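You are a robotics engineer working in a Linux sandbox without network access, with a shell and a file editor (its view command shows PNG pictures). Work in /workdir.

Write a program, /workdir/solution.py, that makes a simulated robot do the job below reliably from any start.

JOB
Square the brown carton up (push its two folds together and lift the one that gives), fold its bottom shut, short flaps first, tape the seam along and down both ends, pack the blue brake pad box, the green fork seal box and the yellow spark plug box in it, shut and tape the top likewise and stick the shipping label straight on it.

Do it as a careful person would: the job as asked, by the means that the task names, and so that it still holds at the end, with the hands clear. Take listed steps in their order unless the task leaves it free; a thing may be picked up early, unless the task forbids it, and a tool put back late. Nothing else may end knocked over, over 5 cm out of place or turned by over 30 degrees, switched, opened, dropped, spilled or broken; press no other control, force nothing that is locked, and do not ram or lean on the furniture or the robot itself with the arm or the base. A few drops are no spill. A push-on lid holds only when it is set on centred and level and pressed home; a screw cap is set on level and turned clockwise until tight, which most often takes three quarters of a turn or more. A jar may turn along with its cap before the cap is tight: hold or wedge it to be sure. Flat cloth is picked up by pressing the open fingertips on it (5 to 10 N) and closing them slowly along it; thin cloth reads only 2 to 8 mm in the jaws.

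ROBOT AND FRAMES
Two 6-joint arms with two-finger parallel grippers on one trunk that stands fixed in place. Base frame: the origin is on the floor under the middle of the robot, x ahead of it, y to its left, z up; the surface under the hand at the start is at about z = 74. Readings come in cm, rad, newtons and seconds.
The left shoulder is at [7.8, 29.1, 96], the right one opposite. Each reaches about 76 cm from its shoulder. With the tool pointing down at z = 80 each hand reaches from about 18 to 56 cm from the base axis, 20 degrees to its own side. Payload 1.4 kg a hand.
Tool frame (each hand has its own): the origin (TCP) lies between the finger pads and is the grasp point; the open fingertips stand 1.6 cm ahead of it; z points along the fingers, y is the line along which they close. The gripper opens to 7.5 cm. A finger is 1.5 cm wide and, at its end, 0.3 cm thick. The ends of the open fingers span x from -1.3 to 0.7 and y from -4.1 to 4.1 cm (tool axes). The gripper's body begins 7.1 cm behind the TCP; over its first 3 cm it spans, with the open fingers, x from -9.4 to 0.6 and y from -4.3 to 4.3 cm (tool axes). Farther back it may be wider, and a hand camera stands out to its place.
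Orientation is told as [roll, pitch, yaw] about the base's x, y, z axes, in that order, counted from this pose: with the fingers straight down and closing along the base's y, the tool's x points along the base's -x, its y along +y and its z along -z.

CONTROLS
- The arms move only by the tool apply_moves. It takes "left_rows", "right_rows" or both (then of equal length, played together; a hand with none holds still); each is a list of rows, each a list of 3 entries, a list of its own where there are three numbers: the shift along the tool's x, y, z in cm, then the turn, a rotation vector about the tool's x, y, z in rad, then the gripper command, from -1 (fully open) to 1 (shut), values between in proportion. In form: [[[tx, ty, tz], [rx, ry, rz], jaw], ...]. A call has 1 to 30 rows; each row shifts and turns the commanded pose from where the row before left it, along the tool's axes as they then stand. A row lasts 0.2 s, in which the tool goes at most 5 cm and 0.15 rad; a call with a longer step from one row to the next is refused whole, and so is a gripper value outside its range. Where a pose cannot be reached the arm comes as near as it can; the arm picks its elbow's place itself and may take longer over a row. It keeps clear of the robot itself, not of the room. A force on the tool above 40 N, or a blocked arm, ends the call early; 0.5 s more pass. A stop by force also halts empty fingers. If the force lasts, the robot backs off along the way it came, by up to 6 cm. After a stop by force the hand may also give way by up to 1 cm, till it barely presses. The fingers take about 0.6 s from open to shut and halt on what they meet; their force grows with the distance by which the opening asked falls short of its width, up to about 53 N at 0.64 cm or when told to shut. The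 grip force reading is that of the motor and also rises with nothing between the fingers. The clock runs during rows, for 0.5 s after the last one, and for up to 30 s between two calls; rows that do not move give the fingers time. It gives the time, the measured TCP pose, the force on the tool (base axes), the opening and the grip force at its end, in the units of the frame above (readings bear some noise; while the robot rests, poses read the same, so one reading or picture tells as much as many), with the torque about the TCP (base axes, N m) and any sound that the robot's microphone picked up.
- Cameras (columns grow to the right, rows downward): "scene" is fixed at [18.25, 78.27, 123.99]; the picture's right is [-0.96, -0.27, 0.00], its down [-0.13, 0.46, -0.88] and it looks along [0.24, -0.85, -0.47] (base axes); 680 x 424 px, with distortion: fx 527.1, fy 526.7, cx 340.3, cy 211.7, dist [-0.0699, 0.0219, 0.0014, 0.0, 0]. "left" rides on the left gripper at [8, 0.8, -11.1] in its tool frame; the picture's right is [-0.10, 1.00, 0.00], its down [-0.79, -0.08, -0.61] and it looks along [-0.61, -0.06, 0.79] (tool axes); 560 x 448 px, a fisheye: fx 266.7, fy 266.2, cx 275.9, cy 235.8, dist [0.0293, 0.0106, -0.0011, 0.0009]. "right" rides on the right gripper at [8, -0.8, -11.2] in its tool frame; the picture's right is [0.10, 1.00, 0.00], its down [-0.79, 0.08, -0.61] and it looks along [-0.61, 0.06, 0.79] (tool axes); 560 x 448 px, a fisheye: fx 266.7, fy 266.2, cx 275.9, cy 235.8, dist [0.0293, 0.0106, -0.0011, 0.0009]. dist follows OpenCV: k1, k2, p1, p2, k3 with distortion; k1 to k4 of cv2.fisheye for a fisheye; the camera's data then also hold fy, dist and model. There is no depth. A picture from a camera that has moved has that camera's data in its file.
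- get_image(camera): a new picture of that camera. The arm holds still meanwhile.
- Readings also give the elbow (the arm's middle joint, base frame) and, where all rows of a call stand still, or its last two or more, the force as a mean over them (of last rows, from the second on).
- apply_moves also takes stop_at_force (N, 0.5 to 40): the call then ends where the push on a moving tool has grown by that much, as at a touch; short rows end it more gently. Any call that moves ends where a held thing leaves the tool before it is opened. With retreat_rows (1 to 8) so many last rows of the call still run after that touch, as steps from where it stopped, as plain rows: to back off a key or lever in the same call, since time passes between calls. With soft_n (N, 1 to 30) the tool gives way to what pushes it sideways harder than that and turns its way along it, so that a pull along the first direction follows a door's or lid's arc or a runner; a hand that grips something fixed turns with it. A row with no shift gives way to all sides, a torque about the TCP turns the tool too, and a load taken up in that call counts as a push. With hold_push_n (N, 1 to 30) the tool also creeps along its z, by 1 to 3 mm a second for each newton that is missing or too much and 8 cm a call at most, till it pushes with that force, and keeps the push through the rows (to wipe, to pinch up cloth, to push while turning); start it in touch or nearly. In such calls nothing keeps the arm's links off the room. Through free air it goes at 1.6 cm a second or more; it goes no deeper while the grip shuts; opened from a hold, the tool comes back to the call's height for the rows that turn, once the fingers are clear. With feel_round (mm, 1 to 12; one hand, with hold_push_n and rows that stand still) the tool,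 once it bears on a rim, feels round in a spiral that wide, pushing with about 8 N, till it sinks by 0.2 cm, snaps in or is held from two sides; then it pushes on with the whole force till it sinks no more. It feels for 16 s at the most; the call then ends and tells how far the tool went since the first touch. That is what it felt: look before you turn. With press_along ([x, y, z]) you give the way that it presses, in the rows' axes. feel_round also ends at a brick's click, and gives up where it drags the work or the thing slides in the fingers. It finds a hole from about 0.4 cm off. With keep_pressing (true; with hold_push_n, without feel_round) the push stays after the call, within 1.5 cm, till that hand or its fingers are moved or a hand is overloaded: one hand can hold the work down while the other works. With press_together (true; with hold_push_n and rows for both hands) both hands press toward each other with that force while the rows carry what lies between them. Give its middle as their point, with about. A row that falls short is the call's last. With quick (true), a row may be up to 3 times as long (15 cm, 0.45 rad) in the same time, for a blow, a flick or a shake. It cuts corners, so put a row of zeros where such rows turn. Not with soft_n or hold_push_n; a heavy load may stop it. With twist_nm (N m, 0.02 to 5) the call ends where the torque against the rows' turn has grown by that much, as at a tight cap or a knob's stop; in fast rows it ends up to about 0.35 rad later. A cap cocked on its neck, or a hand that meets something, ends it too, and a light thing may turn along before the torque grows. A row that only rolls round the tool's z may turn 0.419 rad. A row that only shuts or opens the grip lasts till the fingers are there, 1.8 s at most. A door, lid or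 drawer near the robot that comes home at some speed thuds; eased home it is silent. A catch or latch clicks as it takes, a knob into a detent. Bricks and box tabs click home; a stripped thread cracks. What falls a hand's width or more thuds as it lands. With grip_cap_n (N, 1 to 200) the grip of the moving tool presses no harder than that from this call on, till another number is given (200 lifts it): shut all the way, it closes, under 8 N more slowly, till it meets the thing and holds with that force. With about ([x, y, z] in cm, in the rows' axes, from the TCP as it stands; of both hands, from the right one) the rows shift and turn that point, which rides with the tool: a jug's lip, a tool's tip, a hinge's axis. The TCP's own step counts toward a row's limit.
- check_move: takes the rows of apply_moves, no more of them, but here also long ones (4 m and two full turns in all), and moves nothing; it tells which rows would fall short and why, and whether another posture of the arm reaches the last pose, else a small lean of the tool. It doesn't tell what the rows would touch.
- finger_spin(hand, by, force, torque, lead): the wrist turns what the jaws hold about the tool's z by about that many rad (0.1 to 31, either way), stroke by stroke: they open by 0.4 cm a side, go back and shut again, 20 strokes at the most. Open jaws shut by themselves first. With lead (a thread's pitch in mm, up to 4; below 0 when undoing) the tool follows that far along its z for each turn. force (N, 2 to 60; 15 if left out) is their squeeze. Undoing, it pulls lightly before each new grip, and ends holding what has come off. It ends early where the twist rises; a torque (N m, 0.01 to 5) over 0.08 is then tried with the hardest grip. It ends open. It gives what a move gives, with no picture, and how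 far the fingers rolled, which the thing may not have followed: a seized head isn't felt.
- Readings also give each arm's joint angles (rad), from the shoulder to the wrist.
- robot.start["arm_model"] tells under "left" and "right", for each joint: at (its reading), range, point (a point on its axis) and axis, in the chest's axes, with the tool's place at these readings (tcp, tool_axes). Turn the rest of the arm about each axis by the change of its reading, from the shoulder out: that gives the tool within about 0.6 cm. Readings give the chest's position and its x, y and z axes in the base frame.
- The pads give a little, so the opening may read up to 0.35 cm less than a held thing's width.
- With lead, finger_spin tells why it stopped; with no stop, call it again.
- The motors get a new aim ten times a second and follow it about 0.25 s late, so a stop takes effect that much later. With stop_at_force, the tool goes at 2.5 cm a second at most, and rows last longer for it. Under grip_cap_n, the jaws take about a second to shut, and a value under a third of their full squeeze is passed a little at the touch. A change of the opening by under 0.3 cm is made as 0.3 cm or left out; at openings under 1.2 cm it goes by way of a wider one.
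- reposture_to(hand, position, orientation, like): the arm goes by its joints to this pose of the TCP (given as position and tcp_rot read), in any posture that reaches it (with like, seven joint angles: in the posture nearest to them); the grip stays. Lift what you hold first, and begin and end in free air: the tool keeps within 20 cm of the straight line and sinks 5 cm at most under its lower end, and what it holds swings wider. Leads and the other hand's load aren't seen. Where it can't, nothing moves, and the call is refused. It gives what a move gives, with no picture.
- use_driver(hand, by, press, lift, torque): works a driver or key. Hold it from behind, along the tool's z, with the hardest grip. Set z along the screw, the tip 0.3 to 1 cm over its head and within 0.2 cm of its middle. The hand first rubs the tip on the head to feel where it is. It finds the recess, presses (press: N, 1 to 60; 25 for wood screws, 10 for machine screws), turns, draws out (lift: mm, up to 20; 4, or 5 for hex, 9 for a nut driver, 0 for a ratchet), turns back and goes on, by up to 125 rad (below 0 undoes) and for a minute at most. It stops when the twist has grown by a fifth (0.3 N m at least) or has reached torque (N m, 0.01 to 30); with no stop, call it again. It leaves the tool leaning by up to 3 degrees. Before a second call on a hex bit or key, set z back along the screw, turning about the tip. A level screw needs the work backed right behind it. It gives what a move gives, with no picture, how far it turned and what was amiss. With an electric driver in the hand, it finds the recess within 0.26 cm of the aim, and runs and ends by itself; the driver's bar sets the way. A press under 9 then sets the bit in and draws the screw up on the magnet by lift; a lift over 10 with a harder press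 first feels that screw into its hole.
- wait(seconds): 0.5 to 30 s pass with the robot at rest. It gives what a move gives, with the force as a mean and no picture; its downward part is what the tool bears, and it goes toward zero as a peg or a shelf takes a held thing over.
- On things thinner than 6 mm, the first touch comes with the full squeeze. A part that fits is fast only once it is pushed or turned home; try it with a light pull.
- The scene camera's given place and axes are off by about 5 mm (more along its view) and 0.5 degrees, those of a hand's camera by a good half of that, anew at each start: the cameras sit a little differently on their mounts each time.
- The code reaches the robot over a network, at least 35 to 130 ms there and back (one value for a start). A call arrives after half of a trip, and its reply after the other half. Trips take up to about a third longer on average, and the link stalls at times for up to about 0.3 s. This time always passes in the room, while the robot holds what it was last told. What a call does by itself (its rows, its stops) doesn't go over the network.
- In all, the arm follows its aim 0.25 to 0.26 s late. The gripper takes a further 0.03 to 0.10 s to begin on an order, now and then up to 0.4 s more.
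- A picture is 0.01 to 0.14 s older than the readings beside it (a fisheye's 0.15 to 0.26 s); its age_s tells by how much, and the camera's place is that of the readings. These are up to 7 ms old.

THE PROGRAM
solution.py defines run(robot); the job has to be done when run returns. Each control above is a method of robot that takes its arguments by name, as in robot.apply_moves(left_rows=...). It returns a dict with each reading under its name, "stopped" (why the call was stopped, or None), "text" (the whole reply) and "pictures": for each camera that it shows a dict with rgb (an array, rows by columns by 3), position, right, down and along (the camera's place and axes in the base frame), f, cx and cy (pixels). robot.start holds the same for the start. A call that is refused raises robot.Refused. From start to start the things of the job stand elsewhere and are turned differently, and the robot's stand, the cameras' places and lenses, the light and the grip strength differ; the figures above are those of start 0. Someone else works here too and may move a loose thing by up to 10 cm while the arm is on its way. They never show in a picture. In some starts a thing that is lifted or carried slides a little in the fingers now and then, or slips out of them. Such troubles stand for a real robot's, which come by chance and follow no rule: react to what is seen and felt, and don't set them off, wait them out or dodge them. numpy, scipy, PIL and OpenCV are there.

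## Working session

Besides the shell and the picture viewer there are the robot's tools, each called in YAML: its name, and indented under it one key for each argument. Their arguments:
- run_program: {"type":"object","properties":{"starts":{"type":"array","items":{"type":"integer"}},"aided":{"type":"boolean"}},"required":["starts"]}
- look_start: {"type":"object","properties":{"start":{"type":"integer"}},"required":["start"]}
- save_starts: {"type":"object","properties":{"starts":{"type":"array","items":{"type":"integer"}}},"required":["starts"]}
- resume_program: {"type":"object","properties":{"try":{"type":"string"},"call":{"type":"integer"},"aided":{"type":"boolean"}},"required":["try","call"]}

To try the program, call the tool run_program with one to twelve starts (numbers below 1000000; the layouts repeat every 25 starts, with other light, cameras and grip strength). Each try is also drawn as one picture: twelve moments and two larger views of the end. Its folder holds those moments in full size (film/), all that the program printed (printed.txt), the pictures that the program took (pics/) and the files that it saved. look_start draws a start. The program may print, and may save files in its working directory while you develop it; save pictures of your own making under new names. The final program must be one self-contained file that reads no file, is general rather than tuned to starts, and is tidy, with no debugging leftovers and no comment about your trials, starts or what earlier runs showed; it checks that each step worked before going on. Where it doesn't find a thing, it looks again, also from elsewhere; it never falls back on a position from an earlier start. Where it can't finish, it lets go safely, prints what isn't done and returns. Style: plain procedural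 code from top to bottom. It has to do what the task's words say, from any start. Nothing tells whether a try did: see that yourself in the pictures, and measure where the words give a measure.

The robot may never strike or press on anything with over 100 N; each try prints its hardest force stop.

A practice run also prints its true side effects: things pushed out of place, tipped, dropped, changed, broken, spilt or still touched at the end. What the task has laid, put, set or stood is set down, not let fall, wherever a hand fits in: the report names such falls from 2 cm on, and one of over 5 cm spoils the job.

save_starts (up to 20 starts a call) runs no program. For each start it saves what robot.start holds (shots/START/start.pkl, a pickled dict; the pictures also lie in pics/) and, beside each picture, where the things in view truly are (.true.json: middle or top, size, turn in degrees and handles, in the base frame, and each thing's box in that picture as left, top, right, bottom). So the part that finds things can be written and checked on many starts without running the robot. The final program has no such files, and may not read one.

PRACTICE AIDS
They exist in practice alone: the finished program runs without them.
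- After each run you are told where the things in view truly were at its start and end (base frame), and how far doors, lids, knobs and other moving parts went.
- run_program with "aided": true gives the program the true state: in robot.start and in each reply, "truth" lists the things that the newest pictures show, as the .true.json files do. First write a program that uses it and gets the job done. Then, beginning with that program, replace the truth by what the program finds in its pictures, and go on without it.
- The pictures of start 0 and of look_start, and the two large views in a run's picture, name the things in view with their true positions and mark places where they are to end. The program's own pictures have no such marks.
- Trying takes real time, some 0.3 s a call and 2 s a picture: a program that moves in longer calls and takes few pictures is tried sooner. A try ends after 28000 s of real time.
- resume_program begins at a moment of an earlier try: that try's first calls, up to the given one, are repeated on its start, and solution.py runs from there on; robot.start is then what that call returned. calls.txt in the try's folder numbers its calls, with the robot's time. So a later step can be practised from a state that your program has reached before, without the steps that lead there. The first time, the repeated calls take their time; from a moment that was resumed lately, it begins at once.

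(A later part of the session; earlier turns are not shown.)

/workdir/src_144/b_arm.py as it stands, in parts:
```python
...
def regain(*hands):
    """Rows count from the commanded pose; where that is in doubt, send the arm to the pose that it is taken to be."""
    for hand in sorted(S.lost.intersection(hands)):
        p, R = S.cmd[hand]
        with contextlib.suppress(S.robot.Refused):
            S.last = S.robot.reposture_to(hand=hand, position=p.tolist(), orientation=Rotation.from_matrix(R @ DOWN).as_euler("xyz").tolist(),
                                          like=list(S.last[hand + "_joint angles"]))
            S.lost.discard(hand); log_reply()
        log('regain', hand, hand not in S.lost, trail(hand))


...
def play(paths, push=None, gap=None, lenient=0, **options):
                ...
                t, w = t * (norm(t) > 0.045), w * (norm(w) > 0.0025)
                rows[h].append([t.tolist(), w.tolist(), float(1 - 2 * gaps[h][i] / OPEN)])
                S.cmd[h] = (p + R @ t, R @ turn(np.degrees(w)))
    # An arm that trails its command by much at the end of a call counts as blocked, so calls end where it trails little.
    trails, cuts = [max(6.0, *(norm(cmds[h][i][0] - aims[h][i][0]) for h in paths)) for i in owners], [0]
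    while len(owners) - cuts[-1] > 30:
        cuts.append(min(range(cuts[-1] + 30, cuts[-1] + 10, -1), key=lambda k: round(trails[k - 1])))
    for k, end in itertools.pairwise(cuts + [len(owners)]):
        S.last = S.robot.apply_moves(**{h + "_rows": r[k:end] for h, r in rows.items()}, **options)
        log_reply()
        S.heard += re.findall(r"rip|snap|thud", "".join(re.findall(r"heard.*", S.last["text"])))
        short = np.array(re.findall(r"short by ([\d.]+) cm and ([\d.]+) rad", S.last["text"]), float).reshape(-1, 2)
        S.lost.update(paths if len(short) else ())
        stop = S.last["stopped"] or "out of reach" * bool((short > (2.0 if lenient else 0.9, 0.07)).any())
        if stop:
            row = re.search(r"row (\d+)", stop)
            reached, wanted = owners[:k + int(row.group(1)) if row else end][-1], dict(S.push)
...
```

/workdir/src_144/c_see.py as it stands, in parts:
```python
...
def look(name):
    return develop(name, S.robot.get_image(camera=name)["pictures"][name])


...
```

View /workdir/runs/157_start733/film.png

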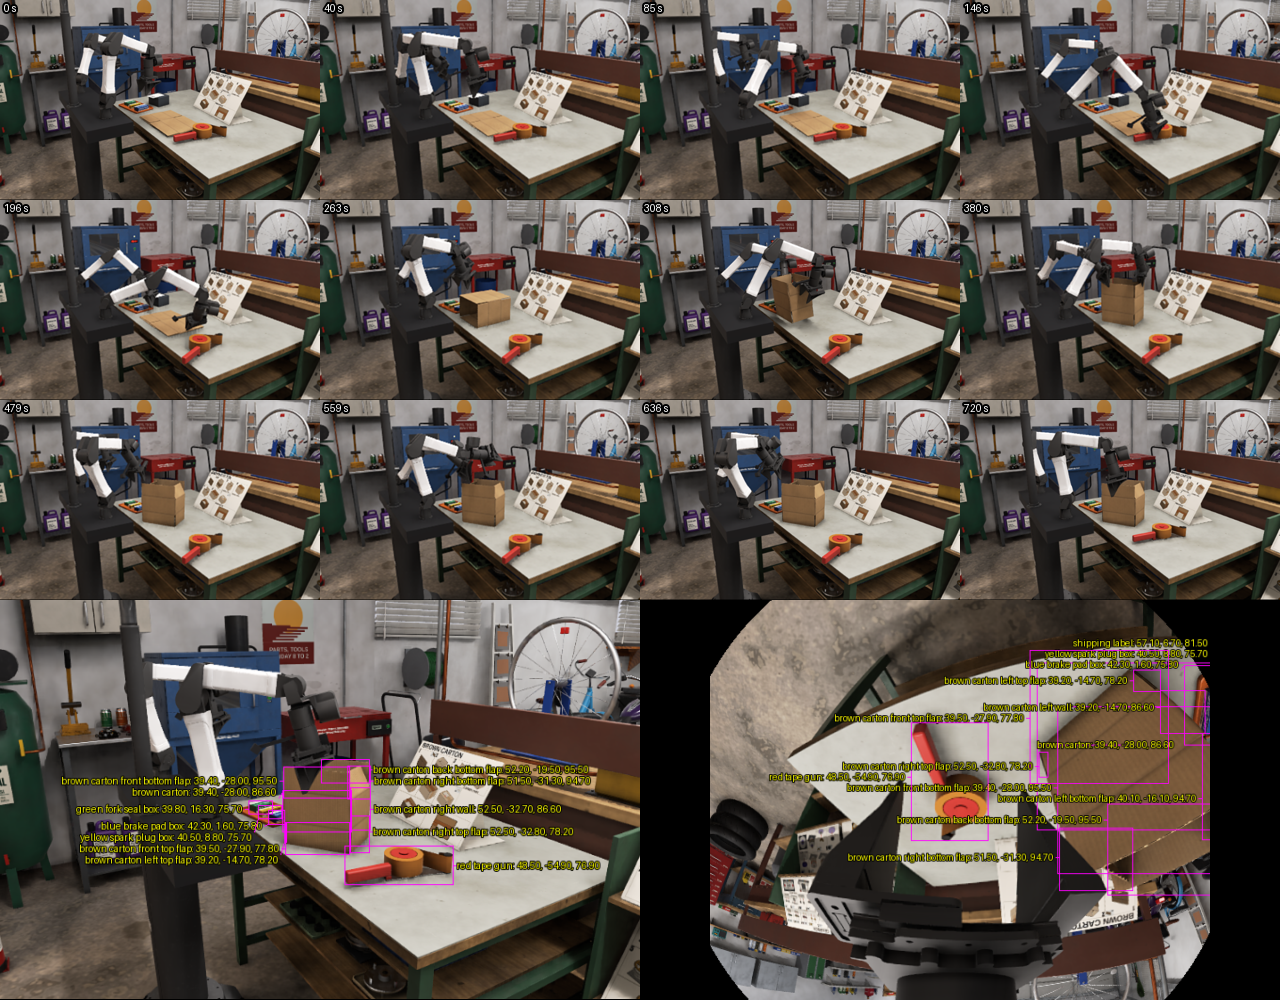

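```bash
cd /workdir && cat seq.py | head -30; python3 seq.py runs/157_start726 164 204 scene,left,right; ls runs/157_start726/ runs/157_start726/film | head -30 | tr '\n' ' '; cat src/f_flaps.py
```

```text
"""seq.py DIR from to [cams] : contact sheet of a try's pictures."""
import sys, glob, os, json, numpy as np, cv2
d, a, b = sys.argv[1], int(sys.argv[2]), int(sys.argv[3]); cams = sys.argv[4].split(',') if len(sys.argv) > 4 else ['scene', 'left', 'right']
num = lambda p: int(os.path.basename(p).split('_')[0])
pics = [p for p in sorted(glob.glob(f'runs/{d}/pics/*.png'), key=num) if a <= num(p) <= b and any(c in os.path.basename(p) for c in cams)]
W = int(os.environ.get('W', 390)); C = int(os.environ.get('C', 4)); T = []
for p in pics:
    im = cv2.resize(cv2.imread(p), (W, W * 4 // 5), interpolation=cv2.INTER_AREA); cv2.putText(im, os.path.basename(p)[:-4], (4, 18), 0, 0.6, (0, 255, 255), 2); T.append(im)
while len(T) % C: T.append(np.zeros_like(T[0]))
cv2.imwrite('/tmp/seq.png', np.vstack([np.hstack(T[i:i + C]) for i in range(0, len(T), C)])); print(len(pics))
runs/157_start726/: calls.txt film film.png pics printed.txt solution.py  runs/157_start726/film: 00_0s.png 01_17s.png 02_45s.png 03_85s.png 04_112s.png 05_148s.png 06_190s.png 07_231s.png 08_275s.png 09_346s.png 10_401s.png 11_491s.png 

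# ---------------------------------------------------------------- folding the flaps

def hinge(flap):
    """The middle of an upper flap's hinge, and the direction into the carton there."""
    c, A, s = panels(STAND, *S.shape)[3 * flap]
    return c + s[0] * EZ, A[:, 2]


def carton_with(angles):
    return panels(S.place, *with_flaps(S.shape, angles))


def note_flaps(angles):
    note_carton(S.place, with_flaps(S.shape, angles))


def on_short_flap(flap, r, angle):
    """The place on a short flap at r from its hinge, a little toward the robot from its middle."""
    middle, inward = hinge(flap)
    return middle + r * (inward * sin(angle) + EZ * cos(angle)) - 3 * EX


def straddle(angle):
    return np.interp(angle, (12, 75, 90, 123, 135, 152), (1.5, 7.2, 7.2, 6.4, 3.8, 2.1))


def plan_astride(flap, keys, blocks_at, beside_at=None):
    """The right hand's route, by the angle of a short flap, with one fingertip on that flap and the other outside its wall."""
    inward = hinge(flap)[1]
    left = np.sign(inward[1])

    def pose_at(x, angle):
        lean = np.clip(x[1], np.interp(angle, (60, 123), (-15, 5)), 20)
        R = tool(heading(left * inward) - np.interp(angle, (30, 70), (102, 90)), x[0] + np.interp(angle, (-15, 50), (10, 0)), 0, left * lean)
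        tip = on_short_flap(flap, np.interp(angle, (50, 90, 123, 135, 152), (5.8, 5.2, 5.7, 4.5, 3.6)), angle)
        return world(at(tip, R, TIP + left * straddle(angle) / 2 * EY))

    return plan("fold a short flap", "right", pose_at, keys, blocks_at, straddle, [(10, 12)], (12, 8), beside_at)


def crimp(route, limit):
    """Take a short flap down into the carton and pinch it toward its wall, so that it springs back to about level."""
    for angle in (106, 123, 135, limit):
        move(v=0.6, n=4, right=route(angle), gap=dict(right=straddle(angle)), push=dict(right=-2.3 * EZ), lenient=2); th('k%d' % angle)
        if norm(miss("right")) > 2.5 or miss("right")[2] > 1.1:
            raise Trouble("a short flap does not give")
    rest(10)


def uncrimp(route):
    move(n=5, right=route(123), gap=dict(right=straddle(123)), push=dict(right=np.zeros(3)), lenient=2)
    move(v=1, right=route(90), gap=dict(right=straddle(90)), lenient=2)
    move(v=1, right=shifted(route(90), 4 * EZ)); th('free')


def start_short_flaps(limit=50):
    """Pinch each short flap and bend it in part of the way. Leaning so, they keep the carton from buckling when its ends are pushed."""
    to_work()
    for flap in (LEFT, RIGHT):
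        if floppy(S.shape) and S.shape[2][flap] < 20:
            travel("left", PARK["left"])
            x = plan_pinch("right", flap, [carton_with({flap: angle}) for angle in (0, limit, limit * 0.6)], 10, (-3, 3))
            pose_at = lambda angle, up=0.0: on_flap(carton_with({flap: angle}), flap, x, up)
            approach("right", pose_at(0, 4), 3.5, 6 * EZ)
            confirm()
            pinch_flap("right", pose_at(0), 200); th('pinch', ['right'])
            play(dict(right=[pose_at(t) for t in np.linspace(0, limit, 20)]), dict(right=np.tile(-3 * EZ, (20, 1))), lenient=2); th('bent', ['right'])
            rest(5)
            play(dict(right=[pose_at(t) for t in np.linspace(limit, limit * 0.6, 8)]), dict(right=np.zeros(3)), lenient=1); th('back', ['right'])
            stay("right", gap=dict(right=3.0))
            move(v=1, right=pose_at(limit * 0.6, 4)); th('free', ['right'])
            note_flaps({flap: limit * 0.52})


def push_short_flaps(limit, low=125):
    """Push both short flaps over at once, so that the carton is pushed neither away nor askew, and crimp the right one."""
    to_work((LEFT, RIGHT) if max(S.shape[2]) > 30 else ())
    flaps, start, fixed = dict(left=LEFT, right=RIGHT), S.shape[2], surroundings("carton")
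    blocks_at = lambda angle: fixed + carton_with({LEFT: np.clip(angle, 0, low), RIGHT: max(angle, 0)})

    def left_pose(x, angle):
        out = EZ * sin(angle) - hinge(LEFT)[1] * cos(angle)
        place = on_short_flap(LEFT, np.interp(angle, (0, 60, 120), (5.4, 6, 5.5)), angle) + out * BOARD / 2
        return world(fingertips(place, out, tool(x[0] - 90, x[1] + np.interp(angle, (0, 60, 128), (82, 55, 38)), x[2])))

    routes = dict(left=plan("fold a short flap", "left", left_pose, (low, 100, 70, 50, 30, -15), blocks_at, lambda angle: 0,
                            [(0, 0, 0), (0, 0, 70), (0, 0, -70)], (12, 8, 35), lambda angle: None))
    routes["right"] = plan_astride(RIGHT, (limit, 123, 90, 65, 40, -15), blocks_at, lambda angle: figure("left", routes["left"](min(angle, low)), 0))
    bent_to = lambda hand, t: t + start[flaps[hand]] * np.clip(1 - t / low, 0, 1)

    def bend(a, b, *hands):
        forces = {h: 3.0 * (way(*hinge(flaps[h])[1]) * cos(bent_to(h, b)) - EZ * sin(bent_to(h, b))) for h in hands}
        paths = {h: [routes[h](bent_to(h, t)) for t in np.linspace(a, b, int((b - a) / 4) + 2)[1:]] for h in hands}
        play(paths, forces, {h: straddle(bent_to(h, b)) for h in hands if h == "right"}, lenient=1); th('a%d' % b)
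        if any(miss(h) @ unit(forces[h]) < -2.5 or norm(miss(h)) > 3.5 for h in hands):
            raise Trouble("a short flap does not give")
        note_flaps({flaps[h]: max(start[flaps[h]], 0.58 * bent_to(h, b)) for h in hands})

    approach("right", routes["right"](bent_to("right", -15)), straddle(bent_to("right", -15)), TIP + 2 * EY)
    approach("left", routes["left"](bent_to("left", -15)), 0)
    confirm()
    for a, b in itertools.pairwise((-15, 0, 12, 30, 52, 75, 90)):
        bend(a, b, *HANDS)
    bend(90, low, "left")
    crimp(routes["right"], limit)
    play(dict(left=[routes["left"](t) for t in np.linspace(low, 45, 14)[1:]]), dict(left=np.zeros(3)))
    uncrimp(routes["right"])
    note_flaps({RIGHT: 92})
    survey((LEFT, RIGHT))
    if min(S.shape[2][LEFT], S.shape[2][RIGHT]) < 52:
        raise Trouble("a short flap has sprung back")


def crimp_left_flap(limit):
    to_work()
    travel("left", PARK["left"])
    fixed = surroundings("carton")
    route = plan_astride(LEFT, (limit, 123, 90), lambda angle: fixed + carton_with({LEFT: angle}))
    approach("right", shifted(route(90), 4 * EZ), straddle(90), TIP - 3 * EY)
    confirm()
    move(v=0.6, right=route(90), push=dict(right=-2.3 * EZ)); th('a90')
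    crimp(route, limit)
    uncrimp(route)
    note_flaps({LEFT: 92})


def crease(flap, limit=84):
    """Pinch a long flap's left end and turn it about its hinge, bearing down on the carton meanwhile."""
    to_work((FAR, NEAR))
    start = S.shape[2][flap]
    if start > 36:
        return

    def pose_at(x, angle, back=0.0):
        middle, inward = hinge(flap)
        return world(swung(at(middle + x[1] * EY + x[2] * EZ, tool(-90, x[0]), back * EZ), middle, np.cross(EZ, inward), angle))

    fixed, blocks = surroundings("carton"), S.room["carton"]
    c, A, s = blocks[3 * (2 - flap) + 2]

    def judge(x):
        yield min(10.6 - x[1], x[1] - 9.2, 6.7 - x[2], x[2] - 4.0) * 2
        for angle, back in ((limit, 0), (60, 0), (start, 4.5), (start, 0), (40, 0), (47, 4.5)):
            near = fixed + [(c, A, s + (1, 0.4, 0.3))] + (blocks[::3] if angle < 70 else [])
            yield 2 * ease("left", pose_at(x, angle, back), near, 3.0 if back else 0.3, touching=True)

    x = decide("crease a long flap", judge, (76, 9.9, 5.4), (12, 0.4, 0.6), -0.6)
    make_room("left", pose_at(x, start), pose_at(x, limit))
    approach("left", pose_at(x, start, 4.5), 3.5)
    confirm()
    move(v=1, left=pose_at(x, start))
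    settle("left")
    if not shut("left", 200, 0.1, 0.8):
        raise Trouble("a long flap is not between the fingers")
    p, R = S.aim["left"]
    S.push["left"] = (np.zeros(3), R.T @ (world((hinge(flap)[0] + x[1] * EY, R))[0] - p))
    stay("left", push=dict(left=bearable("left", (p, R), -6 * EZ, 4.5))); th('pinch', ['left'])
    for a, b in itertools.pairwise(np.linspace(start, limit, 6)):
        play(dict(left=[pose_at(x, t) for t in np.linspace(a, b, 6)[1:]]), lenient=2); th('a%d' % b, ['left'])
        if miss("left")[2] > 1.4:
            break
    rest(8)
    play(dict(left=[pose_at(x, t) for t in np.linspace(b, 47, 8)[1:]]), dict(left=S.push["left"][0] / 2), lenient=1); th('back', ['left'])
    stay("left", push=dict(left=np.zeros(3))); th('light', ['left'])
    stay("left", gap=dict(left=3.0))
    move(v=1, left=pose_at(x, 47, 4.5)); th('free', ['left'])
    note_flaps({flap: 46})
    survey(loose=(FAR, NEAR))
    if S.shape[2][flap] < 36:
        raise Trouble("a long flap has sprung back")


def fold_flaps(limit):
    attempt(start_short_flaps)
    attempt(push_short_flaps, limit)
    attempt(crimp_left_flap, limit)
    attempt(crease, NEAR)
    attempt(crease, FAR)Traceback (most recent call last):
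  File "/workdir/seq.py", line 10, in <module>
    cv2.imwrite('/tmp/seq.png', np.vstack([np.hstack(T[i:i + C]) for i in range(0, len(T), C)])); print(len(pics))
                                ~~~~~~~~~^^^^^^^^^^^^^^^^^^^^^^^^^^^^^^^^^^^^^^^^^^^^^^^^^^^^^^
    return _nx.concatenate(arrs, 0, dtype=dtype, casting=casting)
           ~~~~~~~~~~~~~~~^^^^^^^^^^^^^^^^^^^^^^^^^^^^^^^^^^^^^^^
ValueError: need at least one array to concatenate
```

View /tmp/seq.png

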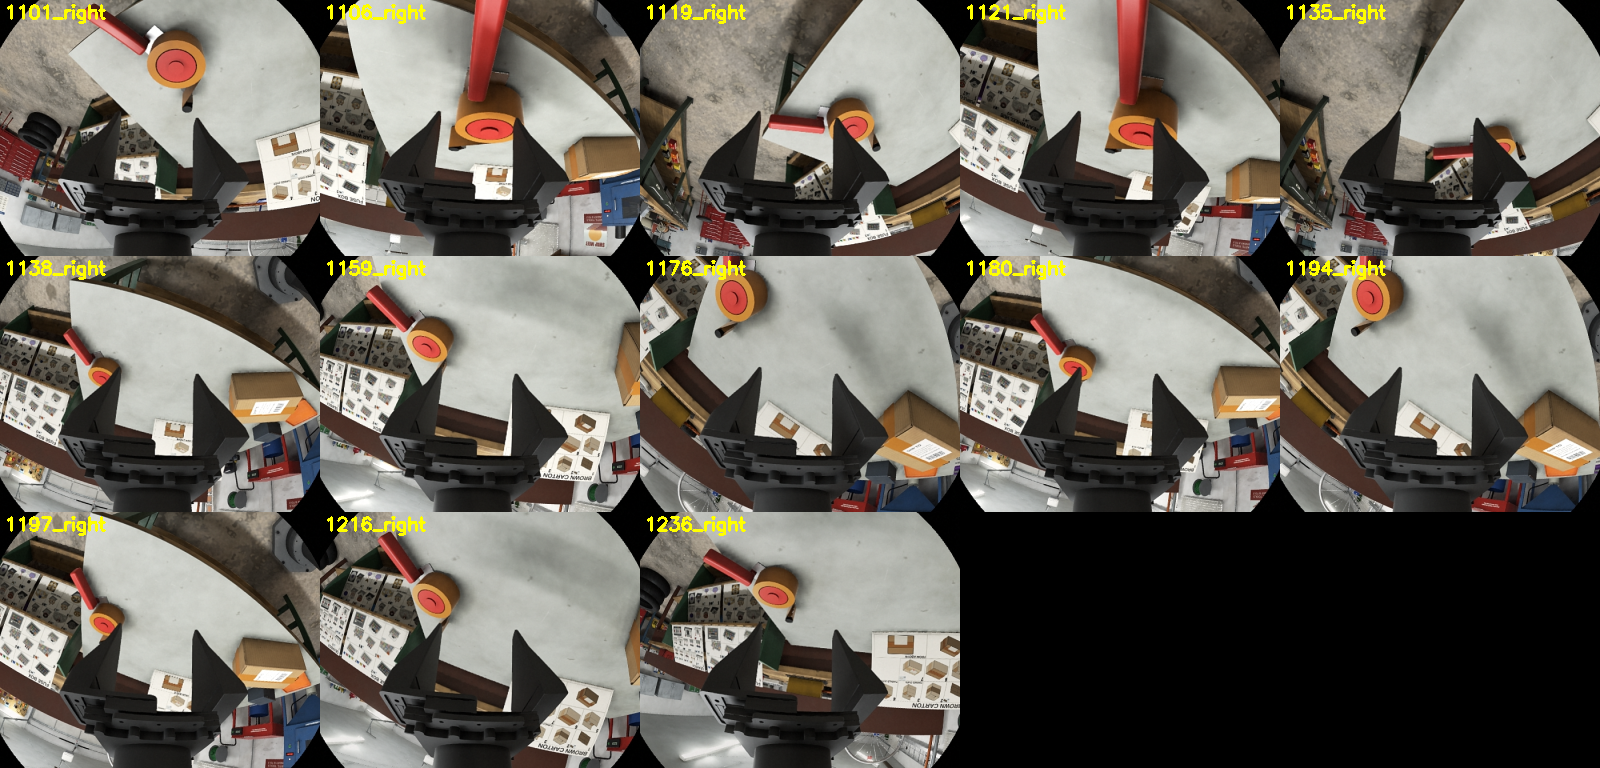

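```bash
cd /workdir && W=330 C=6 python3 seq.py 157_start726 164 204 scene,left,right; grep -n "def find_swing" -A26 src/*.py | cut -d- -f2- | cut -c1-190
```

```text
9
src/d_find.py:152:def find_swing(place, pivot):
153-    """By how much the carton, hanging from a pivot, has swung about its length beyond the pose expected."""
154-    views = sight_lines([look(name) for name in S.cal], place[0])[2]
155-    worth = lambda x: sum(v.sum() for v in covering(views, panels(swung(place, pivot, place[1][:, 1], x[0]), x[1], *S.shape[1:])))
156-    x = vec(0, S.shape[0])
157-    for i, offsets in ((0, range(-80, 81, 8)), (1, range(-16, 17, 4) if floppy(S.shape) else ()), (0, range(-8, 9, 2))):
158-        x = max([x] + [x + d * np.eye(2)[i] for d in offsets], key=worth)
159-    log("swing", x)
160-    return x[0]
161-
162-
163-def find_carton(cams, place, shape, loose=(), squares=()):
164-    """The carton's pose and shape near the expected ones, and how well they fit (1: wholly).
165-    The upper flaps named in loose may stand at other angles, and the corner at any of the angles in squares."""
166-    fields, hiding, views = sight_lines(cams, place[0])
167-
168-    def model(x):
169-        now = with_flaps((x[3], *shape[1:]), dict(zip(loose, x[4:])))
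170-        return resting((place[0] + (x[0], x[1], 0), rot(EZ, x[2]) @ place[1]), now), now
171-
172-    covered = lambda x: covering(views, panels(model(x)[0], *model(x)[1]))
173-    x = prior = vec(0, 0, 0, shape[0], *(shape[2][k] for k in loose))
174-    if floppy(shape) and not squares and shape[0] > 45:
175-        squares = shape[0] + vec(-21, -14, -7, 0, 7, 14, 21)
176-    worth = lambda x: sum(v.sum() for v in covered(x)) - 0.15 * norm(x[:3] / (1, 1, 3)) - 0.06 * np.abs(x - prior)[4:].sum()
177-    for size in (4, 2, 1):
178-        flaps = [(i, [angle - x[i] for angle in (2, 50, 90) if abs(angle - x[i]) > 20]) for i in range(4, len(x))]
```

View /tmp/seq.png

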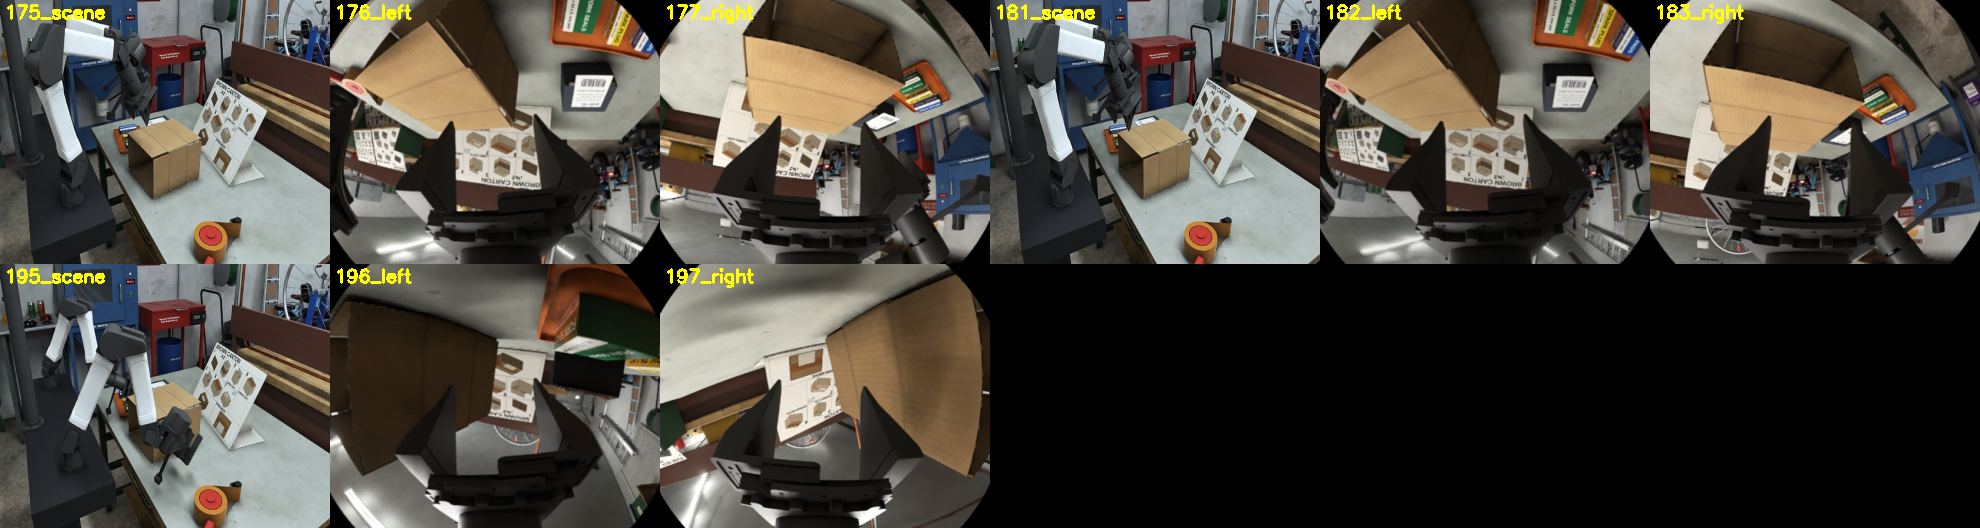

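```bash
cd /workdir && W=330 C=6 python3 seq.py 157_start726 204 245 scene,left,right
```

```text
18
```

View /tmp/seq.png

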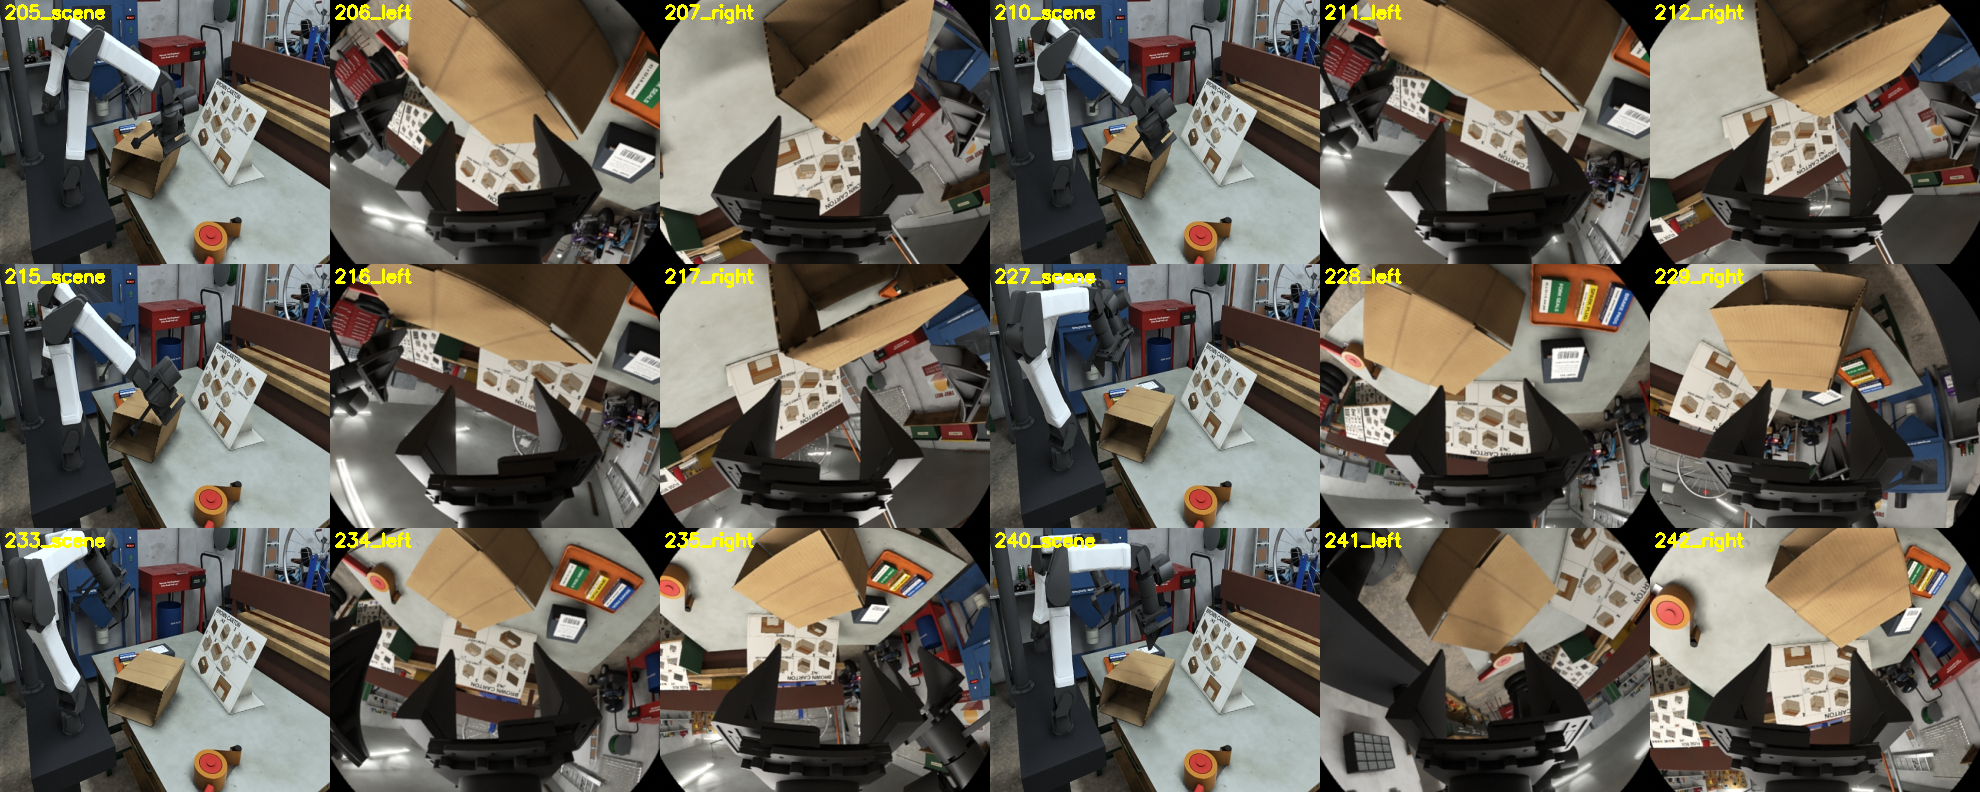

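```bash
cd /workdir && sed -n '235,345p' runs/157_start733/calls.txt | sed 's/apply_moves/A/; s/get_image/I/; s/reposture_to/REP/; s/ s / /' | tr '\n' '|' | cut -c1-1900; echo; ls runs/157_start733/pics | grep png | awk -F_ '$1>=265' | tr '\n' ' ' | cut -c1-700; cat src/c_plan.py
```

```text
235 419.8 A|236 423.0 A|237 424.2 A|238 428.8 A|239 434.4 wait|240 436.6 A|241 438.1 A|242 439.5 A|243 440.7 A|244 447.6 A|245 448.6 A|246 449.6 A|247 449.6 I|248 449.7 I|249 449.8 I|250 452.1 A|251 453.1 A|252 454.1 A|253 456.1 A|254 457.2 A|255 461.9 A|256 467.4 wait|257 469.6 A|258 471.0 A|259 472.3 A|260 479.3 A|261 483.5 A|262 484.2 A|263 484.3 I|264 484.4 I|265 484.5 I|266 493.6 A|267 494.6 A|268 501.4 A|269 502.4 A|270 503.3 A|271 504.3 A|272 511.3 A|273 512.1 REP|274 512.8 REP|275 514.4 A|276 516.0 A|277 517.4 A|278 519.0 A|279 525.2 A|280 529.9 A|281 530.6 A|282 530.7 I|283 530.8 I|284 530.9 I|285 535.4 A|286 542.3 A|287 543.0 A|288 544.0 A|289 545.0 A|290 546.0 A|291 552.9 A|292 554.2 A|293 555.0 REP|294 555.8 REP|295 557.1 A|296 558.8 A|297 560.1 A|298 561.7 A|299 566.6 A|300 571.5 A|301 575.8 A|302 580.0 A|303 580.8 A|304 580.8 I|305 581.0 I|306 581.0 I|307 587.7 A|308 594.8 A|309 595.7 A|310 596.7 A|311 597.7 A|312 605.4 A|313 606.2 A|314 607.0 REP|315 607.8 REP|316 609.2 A|317 611.0 A|318 612.3 A|319 613.9 A|320 618.8 A|321 625.6 A|322 626.8 A|323 631.2 A|324 635.4 A|325 636.2 A|326 636.3 I|327 636.4 I|328 636.5 I|329 643.1 A|330 650.5 A|331 651.5 A|332 652.4 A|333 653.4 A|334 661.1 A|335 661.9 A|336 662.7 REP|337 664.1 A|338 665.9 A|339 667.2 A|340 669.0 A|341 673.9 A|342 674.7 REP|343 679.6 A|344 680.4 A|345 680.4 I|

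265_right.png 281_scene.png 282_left.png 283_right.png 298_scene.png 299_left.png 300_right.png 318_scene.png 319_left.png 320_right.png 341_scene.png 342_left.png 343_right.png 364_scene.png 365_left.png 366_right.png 385_right.png 390_right.png 406_right.png 


# ---------------------------------------------------------------- planning

ROBOT = [block((-15, 15.5), (-40, 40), (60, 89)), block((-8, 5), (-5, 5), (89, 170))]
SHOULDER = {"left": block((3, 9), (27, 33), (89, 98)), "right": block((3, 9), (-33, -27), (89, 98))}
PARK = {"left": (vec(27, 36, 100), tool(15, 15)), "right": (vec(27, -44, 100), tool(-25, 15))}


def filled(parts, step):
    """Points all through convex sets of points."""
    points = np.vstack([np.linspace(a, b, int(norm(b - a) / 0.7) + 2) for part in parts for i, a in enumerate(part) for b in part[:i]])
    return points[np.unique(np.round(points / step), axis=0, return_index=True)[1]]


@functools.lru_cache(None)
def skin(gap):
    """Points all over the hand, in the tool's axes."""
    parts = hand_parts((np.zeros(3), np.eye(3)), gap)
    return np.vstack([filled(parts[:2], 1.3), filled(parts[2:], 2.0), *parts])


def figure(hand, goal, gap=None):
    """Points of the arm and the hand (as it is, or empty at this opening); the thickness at each; the room wanted round each;
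    the margin to the joints' limits."""
    q, margin = solve(hand, goal)
    knees = skeleton(hand, q)
    gap, held = (max(S.gap[hand], opening(hand) * bool(S.thing[hand])), S.held[hand]) if gap is None else (gap, S.held[hand][:0])
    own = np.vstack([skin(round(gap, 1)), held])
    arm = np.vstack([np.linspace(a, b, n) for a, b, n in zip(knees, knees[1:], (9, 2, 9, 3, 2))])
    wanted = np.r_[np.clip((1.6 - own[:, 2]) / 7, 0.25, 1.5), np.full(len(arm), 2.0)]
    wanted[len(own) - len(held):len(own)] = 1.0
    return np.vstack([goal[0] + own @ goal[1].T, arm]), np.r_[np.zeros(len(own)), np.full(len(arm), 4.0)], wanted, margin


def other(hand):
    return HANDS[hand == "left"]


def surroundings(*but):
    return ROBOT + [b for name, blocks in S.room.items() if name not in but for b in blocks]


def ease(hand, goal, blocks, gap=None, beside=None, touching=False, berth=0.0):
    """How freely the arm stands at a pose: 1 or more is ample, below 0 it is out of reach or hits something.
    Where it is touching, the fingertips do not count. Where it is only passing, with a berth, the joints' limits do not."""
    points, thick, wanted, margin = figure(hand, goal, gap)
    if margin < 0.03:
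        return (margin - 0.03) * 10 - 1
    keep = wanted > 0.25 if touching else wanted > 0
    points, thick, wanted = points[keep], thick[keep], np.maximum(wanted[keep], berth)
    near = [b for b in blocks if norm(b[0] - goal[0]) < norm(b[2]) + 45] or ROBOT
    free = min(((clearance(points, near) - thick) / wanted).min(), (margin - 0.03) / 0.22 + 9 * (berth > 0),
               (clearance(points[thick == 0], [SHOULDER[hand]]).min() - 3.5) / 2.5)
    if beside is not None:
        mine, theirs = ((np.arange(len(t)) % 2 == 0) | (t > 0) for t in (thick, beside[1]))
        gaps = cdist(points[mine], beside[0][theirs]) - 1.5 * (thick[mine, None] + beside[1][theirs])
        free = min(free, gaps.min() / 2.5)
    return free


def choose(judge, middle, spread, tries=400, dear=0.1):
    """The numbers near middle for which the worst of the eases that judge yields is best, and that ease."""
    middle, spread, rng = np.array(middle, float), np.array(spread, float), np.random.default_rng(0)
    best, worth, worst = middle, -np.inf, None
    for k in range(tries):
        noise = spread * rng.normal(size=middle.shape) * (k > 0)
        x = middle + noise if k < tries / 3 else best + noise * 0.08 ** (k / tries) * (rng.random(middle.shape) < 0.6)
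        cost, low = dear * np.mean(((x - middle) / spread) ** 2), 1.0
        for value in judge(x) if low - cost > worth else ():
            low = min(low, value)
            if low - cost <= worth:
                break
        if low - cost > worth:
            best, worth, worst = x, low - cost, low
    return best, worst


def decide(what, judge, middle, spread, least=-0.3):
    x, worst = choose(judge, middle, spread)
    log("decide", what, x, round(float(worst), 2))
    if worst < least:
        raise Trouble(f"there is no room to {what}")
    return x


def mate(hand):
    return figure(other(hand), S.aim[other(hand)])


def plan(what, hand, pose_at, keys, blocks_at, gap_at, seeds, spread, beside_at=None):
    """Plan how a hand goes through pose_at(numbers, t), with numbers chosen at the keys of t, the first key first.
    The search begins at each of the seeds. Gives route(t)."""
    spread, (blocks_at, beside_at) = np.array(spread, float), map(functools.lru_cache(None), (blocks_at, beside_at or (lambda t: mate(hand))))
    free = lambda x, t: ease(hand, pose_at(x, t), blocks_at(t), gap_at(t), beside_at(t), touching=True)
    low, found = -np.inf, None
    for first in sorted((choose(lambda x: [free(x, keys[0])], seed, spread, 200) for seed in seeds), key=lambda f: -f[1]):
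        chosen, worst = {}, 1.0
        for t in keys:
            near = min(chosen, key=lambda k: abs(k - t), default=t)
            start = chosen.get(near, first[0])
            chosen[t], value = choose(lambda x: (free(*a) for a in ((x, t), ((x + start) / 2, (t + near) / 2))), start, spread / 1.5, 300)
            worst = min(worst, value)
        low, found = max((low, found), (worst, chosen), key=lambda f: f[0])
        if low > 0.7:
            break
    log("plan", what, round(float(low), 2), *[f"{t:.0f}:{found[t].round().astype(int).tolist()}" for t in sorted(found)])
    if low < -0.2:
        raise Trouble(f"there is no room to {what}")
    ts = sorted(found)
    return lambda t: pose_at(vec(*(np.interp(t, ts, column) for column in np.array([found[k] for k in ts]).T)), t)


def leaning(x):
    """Tool axes from a tilt about x, a tilt about y and a heading."""
    return turn((x[0], x[1], 0)) @ tool(x[2])


def passable(free, q0, q1, enough):
    """A test of whether the arm gets from one set of joint angles to another with each measure of free(q) enough,
    or, near q0 and q1, no less than there."""
    e0, e1 = free(q0) - 0.05, free(q1) - 0.05
    fits = lambda q: np.all(free(q) >= np.minimum(enough, np.minimum(e0 + 3 * np.abs(q - q0).max(), e1 + 3 * np.abs(q - q1).max())))

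    def clear(a, b):
        n = int(np.abs(b - a).max() / 0.06) + 2
        return all(fits(b + (a - b) * t) for t in sorted(np.arange(n - 0.5) / n, key=lambda t: (t * 7.3) % 1))

    return clear


def stray(q, rng, far):
    """Joint angles near q, within their limits."""
    q = np.clip(q + far * rng.normal(size=6) * vec(0.2, 0.3, 0.25, 0.3, 0.3, 0.5), LIMITS[:, 0] + 0.1, LIMITS[:, 1] - 0.1)
    return np.maximum(q, (-9, -9, CRANK + 0.3, -9, -9, -9))


def find_ways(clear, q0, q1, most):
    """Lists of joint angles that lead from q0 to q1.
    Unless the straight way is clear, two trees of random steps are grown till they meet, at most that many times."""
    if clear(q0, q1):
        return [[q0, q1]]
    rng, trees, ways = np.random.default_rng(0), ([[q0]], [[q1]]), []
    for k in itertools.takewhile(lambda k: k < 1200 * (1 - len(ways) / most), itertools.count()):
        mine, theirs = trees[k % 2], trees[1 - k % 2]
        branch = mine[rng.integers(len(mine))]
        q = stray(branch[-1], rng, rng.uniform(0.3, 1.6))
        if clear(branch[-1], q):
            mine.append(branch + [q])
            near = min(theirs, key=lambda b: norm(b[-1] - q))
            if clear(q, near[-1]):
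                way = (mine[-1] + near[::-1])[::1 - 2 * (k % 2)]
                for i in range(len(way) - 2, 0, -1):
                    if clear(way[i - 1], way[i + 1]):
                        del way[i]
                trees, ways = ([[q0]], [[q1]]), ways + [way]
    return ways


def along_way(way, step):
    return [way[0]] + [q for a, b in itertools.pairwise(way) for q in np.linspace(a, b, int(np.abs(b - a).max() / step) + 3)[1:]]


def hazard(hand, way):
    """The length of a way, counted the more the higher the load is and the nearer to the bench's edges."""
    qs = np.array(along_way(way, 0.3))
    loads = np.array([within(calibrated(hand, q, S.cal[hand]), *S.load[hand][1]) for q in qs])
    high, inside = loads[:, 2] - TABLE, (loads - S.spot["corner"])[:, :2].min(1)
    risk = 1 + high / 8 + np.maximum(0, 10 + 0.3 * high - inside) / 2
    return (risk[1:] + risk[:-1]) @ (norm(np.diff(loads, axis=0), axis=1) + 12 * np.abs(np.diff(qs, axis=0)).max(1))


def safest(hand, ways, clear):
    """Take the way that is least hazardous for the hand's load, and improve it point by point."""
    way, rng = along_way(min(ways, key=lambda way: hazard(hand, way)), 1.2), np.random.default_rng(0)
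    for far in np.geomspace(0.5, 0.08, 24):
        for i in range(1, len(way) - 1):
            a, q, b = way[i - 1:i + 2]
            others = [stray(q + ((a + b) / 2 - q) * rng.uniform(0, 1.5 * far), rng, far * rng.random()) for _ in range(5)]
            better = itertools.takewhile(lambda c: c is not q, sorted([q] + others, key=lambda c: hazard(hand, (a, c, b))))
            way[i] = next((c for c in better if clear(a, c) and clear(c, b)), q)
    return way


def travel(hand, goal, gap=None):
    """Go through free air to a pose, round whatever stands between: by a wide berth if there is room for one."""
    blocks, beside = surroundings(), mate(hand)
    q0, (q1, margin) = solve(hand, S.aim[hand])[0], solve(hand, goal)
    if margin < 0.01:
        log("REACH", hand, q1, goal[0])
        raise Trouble(f"a place is out of the {hand} hand's reach")
    for berths, enough in (((0.25, 2.5), 1.15), ((0.25, 1.2), 1.15), ((0.25,), 0.5)):
        free = lambda q: vec(*(min(ease(hand, calibrated(hand, q, S.cal[hand]), blocks, g, beside, berth=b) for g in {None, gap}) for b in berths))
        clear = passable(free, q0, q1, enough)
        ways = find_ways(clear, q0, q1, 4 if S.thing[hand] else 1)
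        if ways:
            break
        log('   no way', hand, berths, free(q0), free(q1))
    else:
        raise Trouble(f"the {hand} hand finds no free way")
    way = safest(hand, ways, clear) if S.thing[hand] else ways[0]
    play({hand: [calibrated(hand, q, S.cal[hand]) for q in along_way(way, 0.075)[1:]] + [goal]}, gap=None if gap is None else {hand: gap})
    regain(hand)


def make_room(hand, *goals):
    """Park the other hand if it is in the way of these poses."""
    if min(ease(hand, goal, ROBOT, OPEN, mate(hand)) - ease(hand, goal, ROBOT, OPEN) for goal in goals) < -0.01:
        travel(other(hand), PARK[other(hand)])


def approach(hand, goal, gap=None, point=TIP):
    """Travel to a pose and come to rest there, ready to push with a point of the tool."""
    travel(hand, goal, gap)
    S.push[hand] = (np.zeros(3), point)
    settle(hand)


def empty_hands():
    """The hands that carry nothing, the one that reaches farther across first."""
    return sorted((hand for hand in HANDS if not S.thing[hand]), key=lambda hand: side_of(hand) * (S.aim[hand][0][1] + 15))


def let_go():
    """Where a hand is near something: stop pushing, open it if it carries nothing, and draw it back a little."""
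    near = [hand for hand in HANDS if np.any(S.push[hand][0]) or ease(hand, pose(hand), surroundings()[len(ROBOT):], berth=5) < 1]
    for hand in sorted(near, key=opening, reverse=True):
        with contextlib.suppress(Trouble):
            p, R = pose(hand)
            move(n=4, push={hand: np.zeros(3)}, gap={} if S.thing[hand] else {hand: min(OPEN, opening(hand) + 2)}, **{hand: (p, R)})
            ways = [(p + far * unit(way), R) for far in (5, 2.5) for way in (-R[:, 2], EZ - R[:, 2], EZ, EZ - EX)]
            move(v=1, **{hand: max(ways, key=lambda goal: min(0.3, ease(hand, goal, surroundings("carton"), None, mate(hand), berth=0.25)))})


def attempt(step, *args, tries=4):
    """Do a step; where it goes wrong, let go and begin it afresh."""
    for left in reversed(range(tries)):
        try:
            log("==", step.__name__, *[a for a in args if np.ndim(a) == 0] if not any(isinstance(a, tuple) for a in args) else "")
            return step(*args)
        except Trouble as trouble:
            log("TROUBLE", trouble)
            let_go()
            if not left:
                raise
            for hand in empty_hands() if left < tries - 1 else ():
                with contextlib.suppress(Trouble):
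                    travel(hand, PARK[hand])


def foremost(normal, R, gap=0.0):
    """The point of the fingertips that first meets a face (tool axes)."""
    corners = TIP + np.array([(x, y * (gap / 2 + 0.3), 0) for x in (-0.8, 0.8) for y in (-1, 1)])
    heights = corners @ R.T @ normal
    weights = np.exp((heights.min() - heights) / 0.15)
    return weights @ corners / weights.sum()


def fingertips(place, normal, R, gap=0.0):
    """The pose in which the fingertips touch a face at a place."""
    return at(place, R, foremost(normal, R, gap))
```

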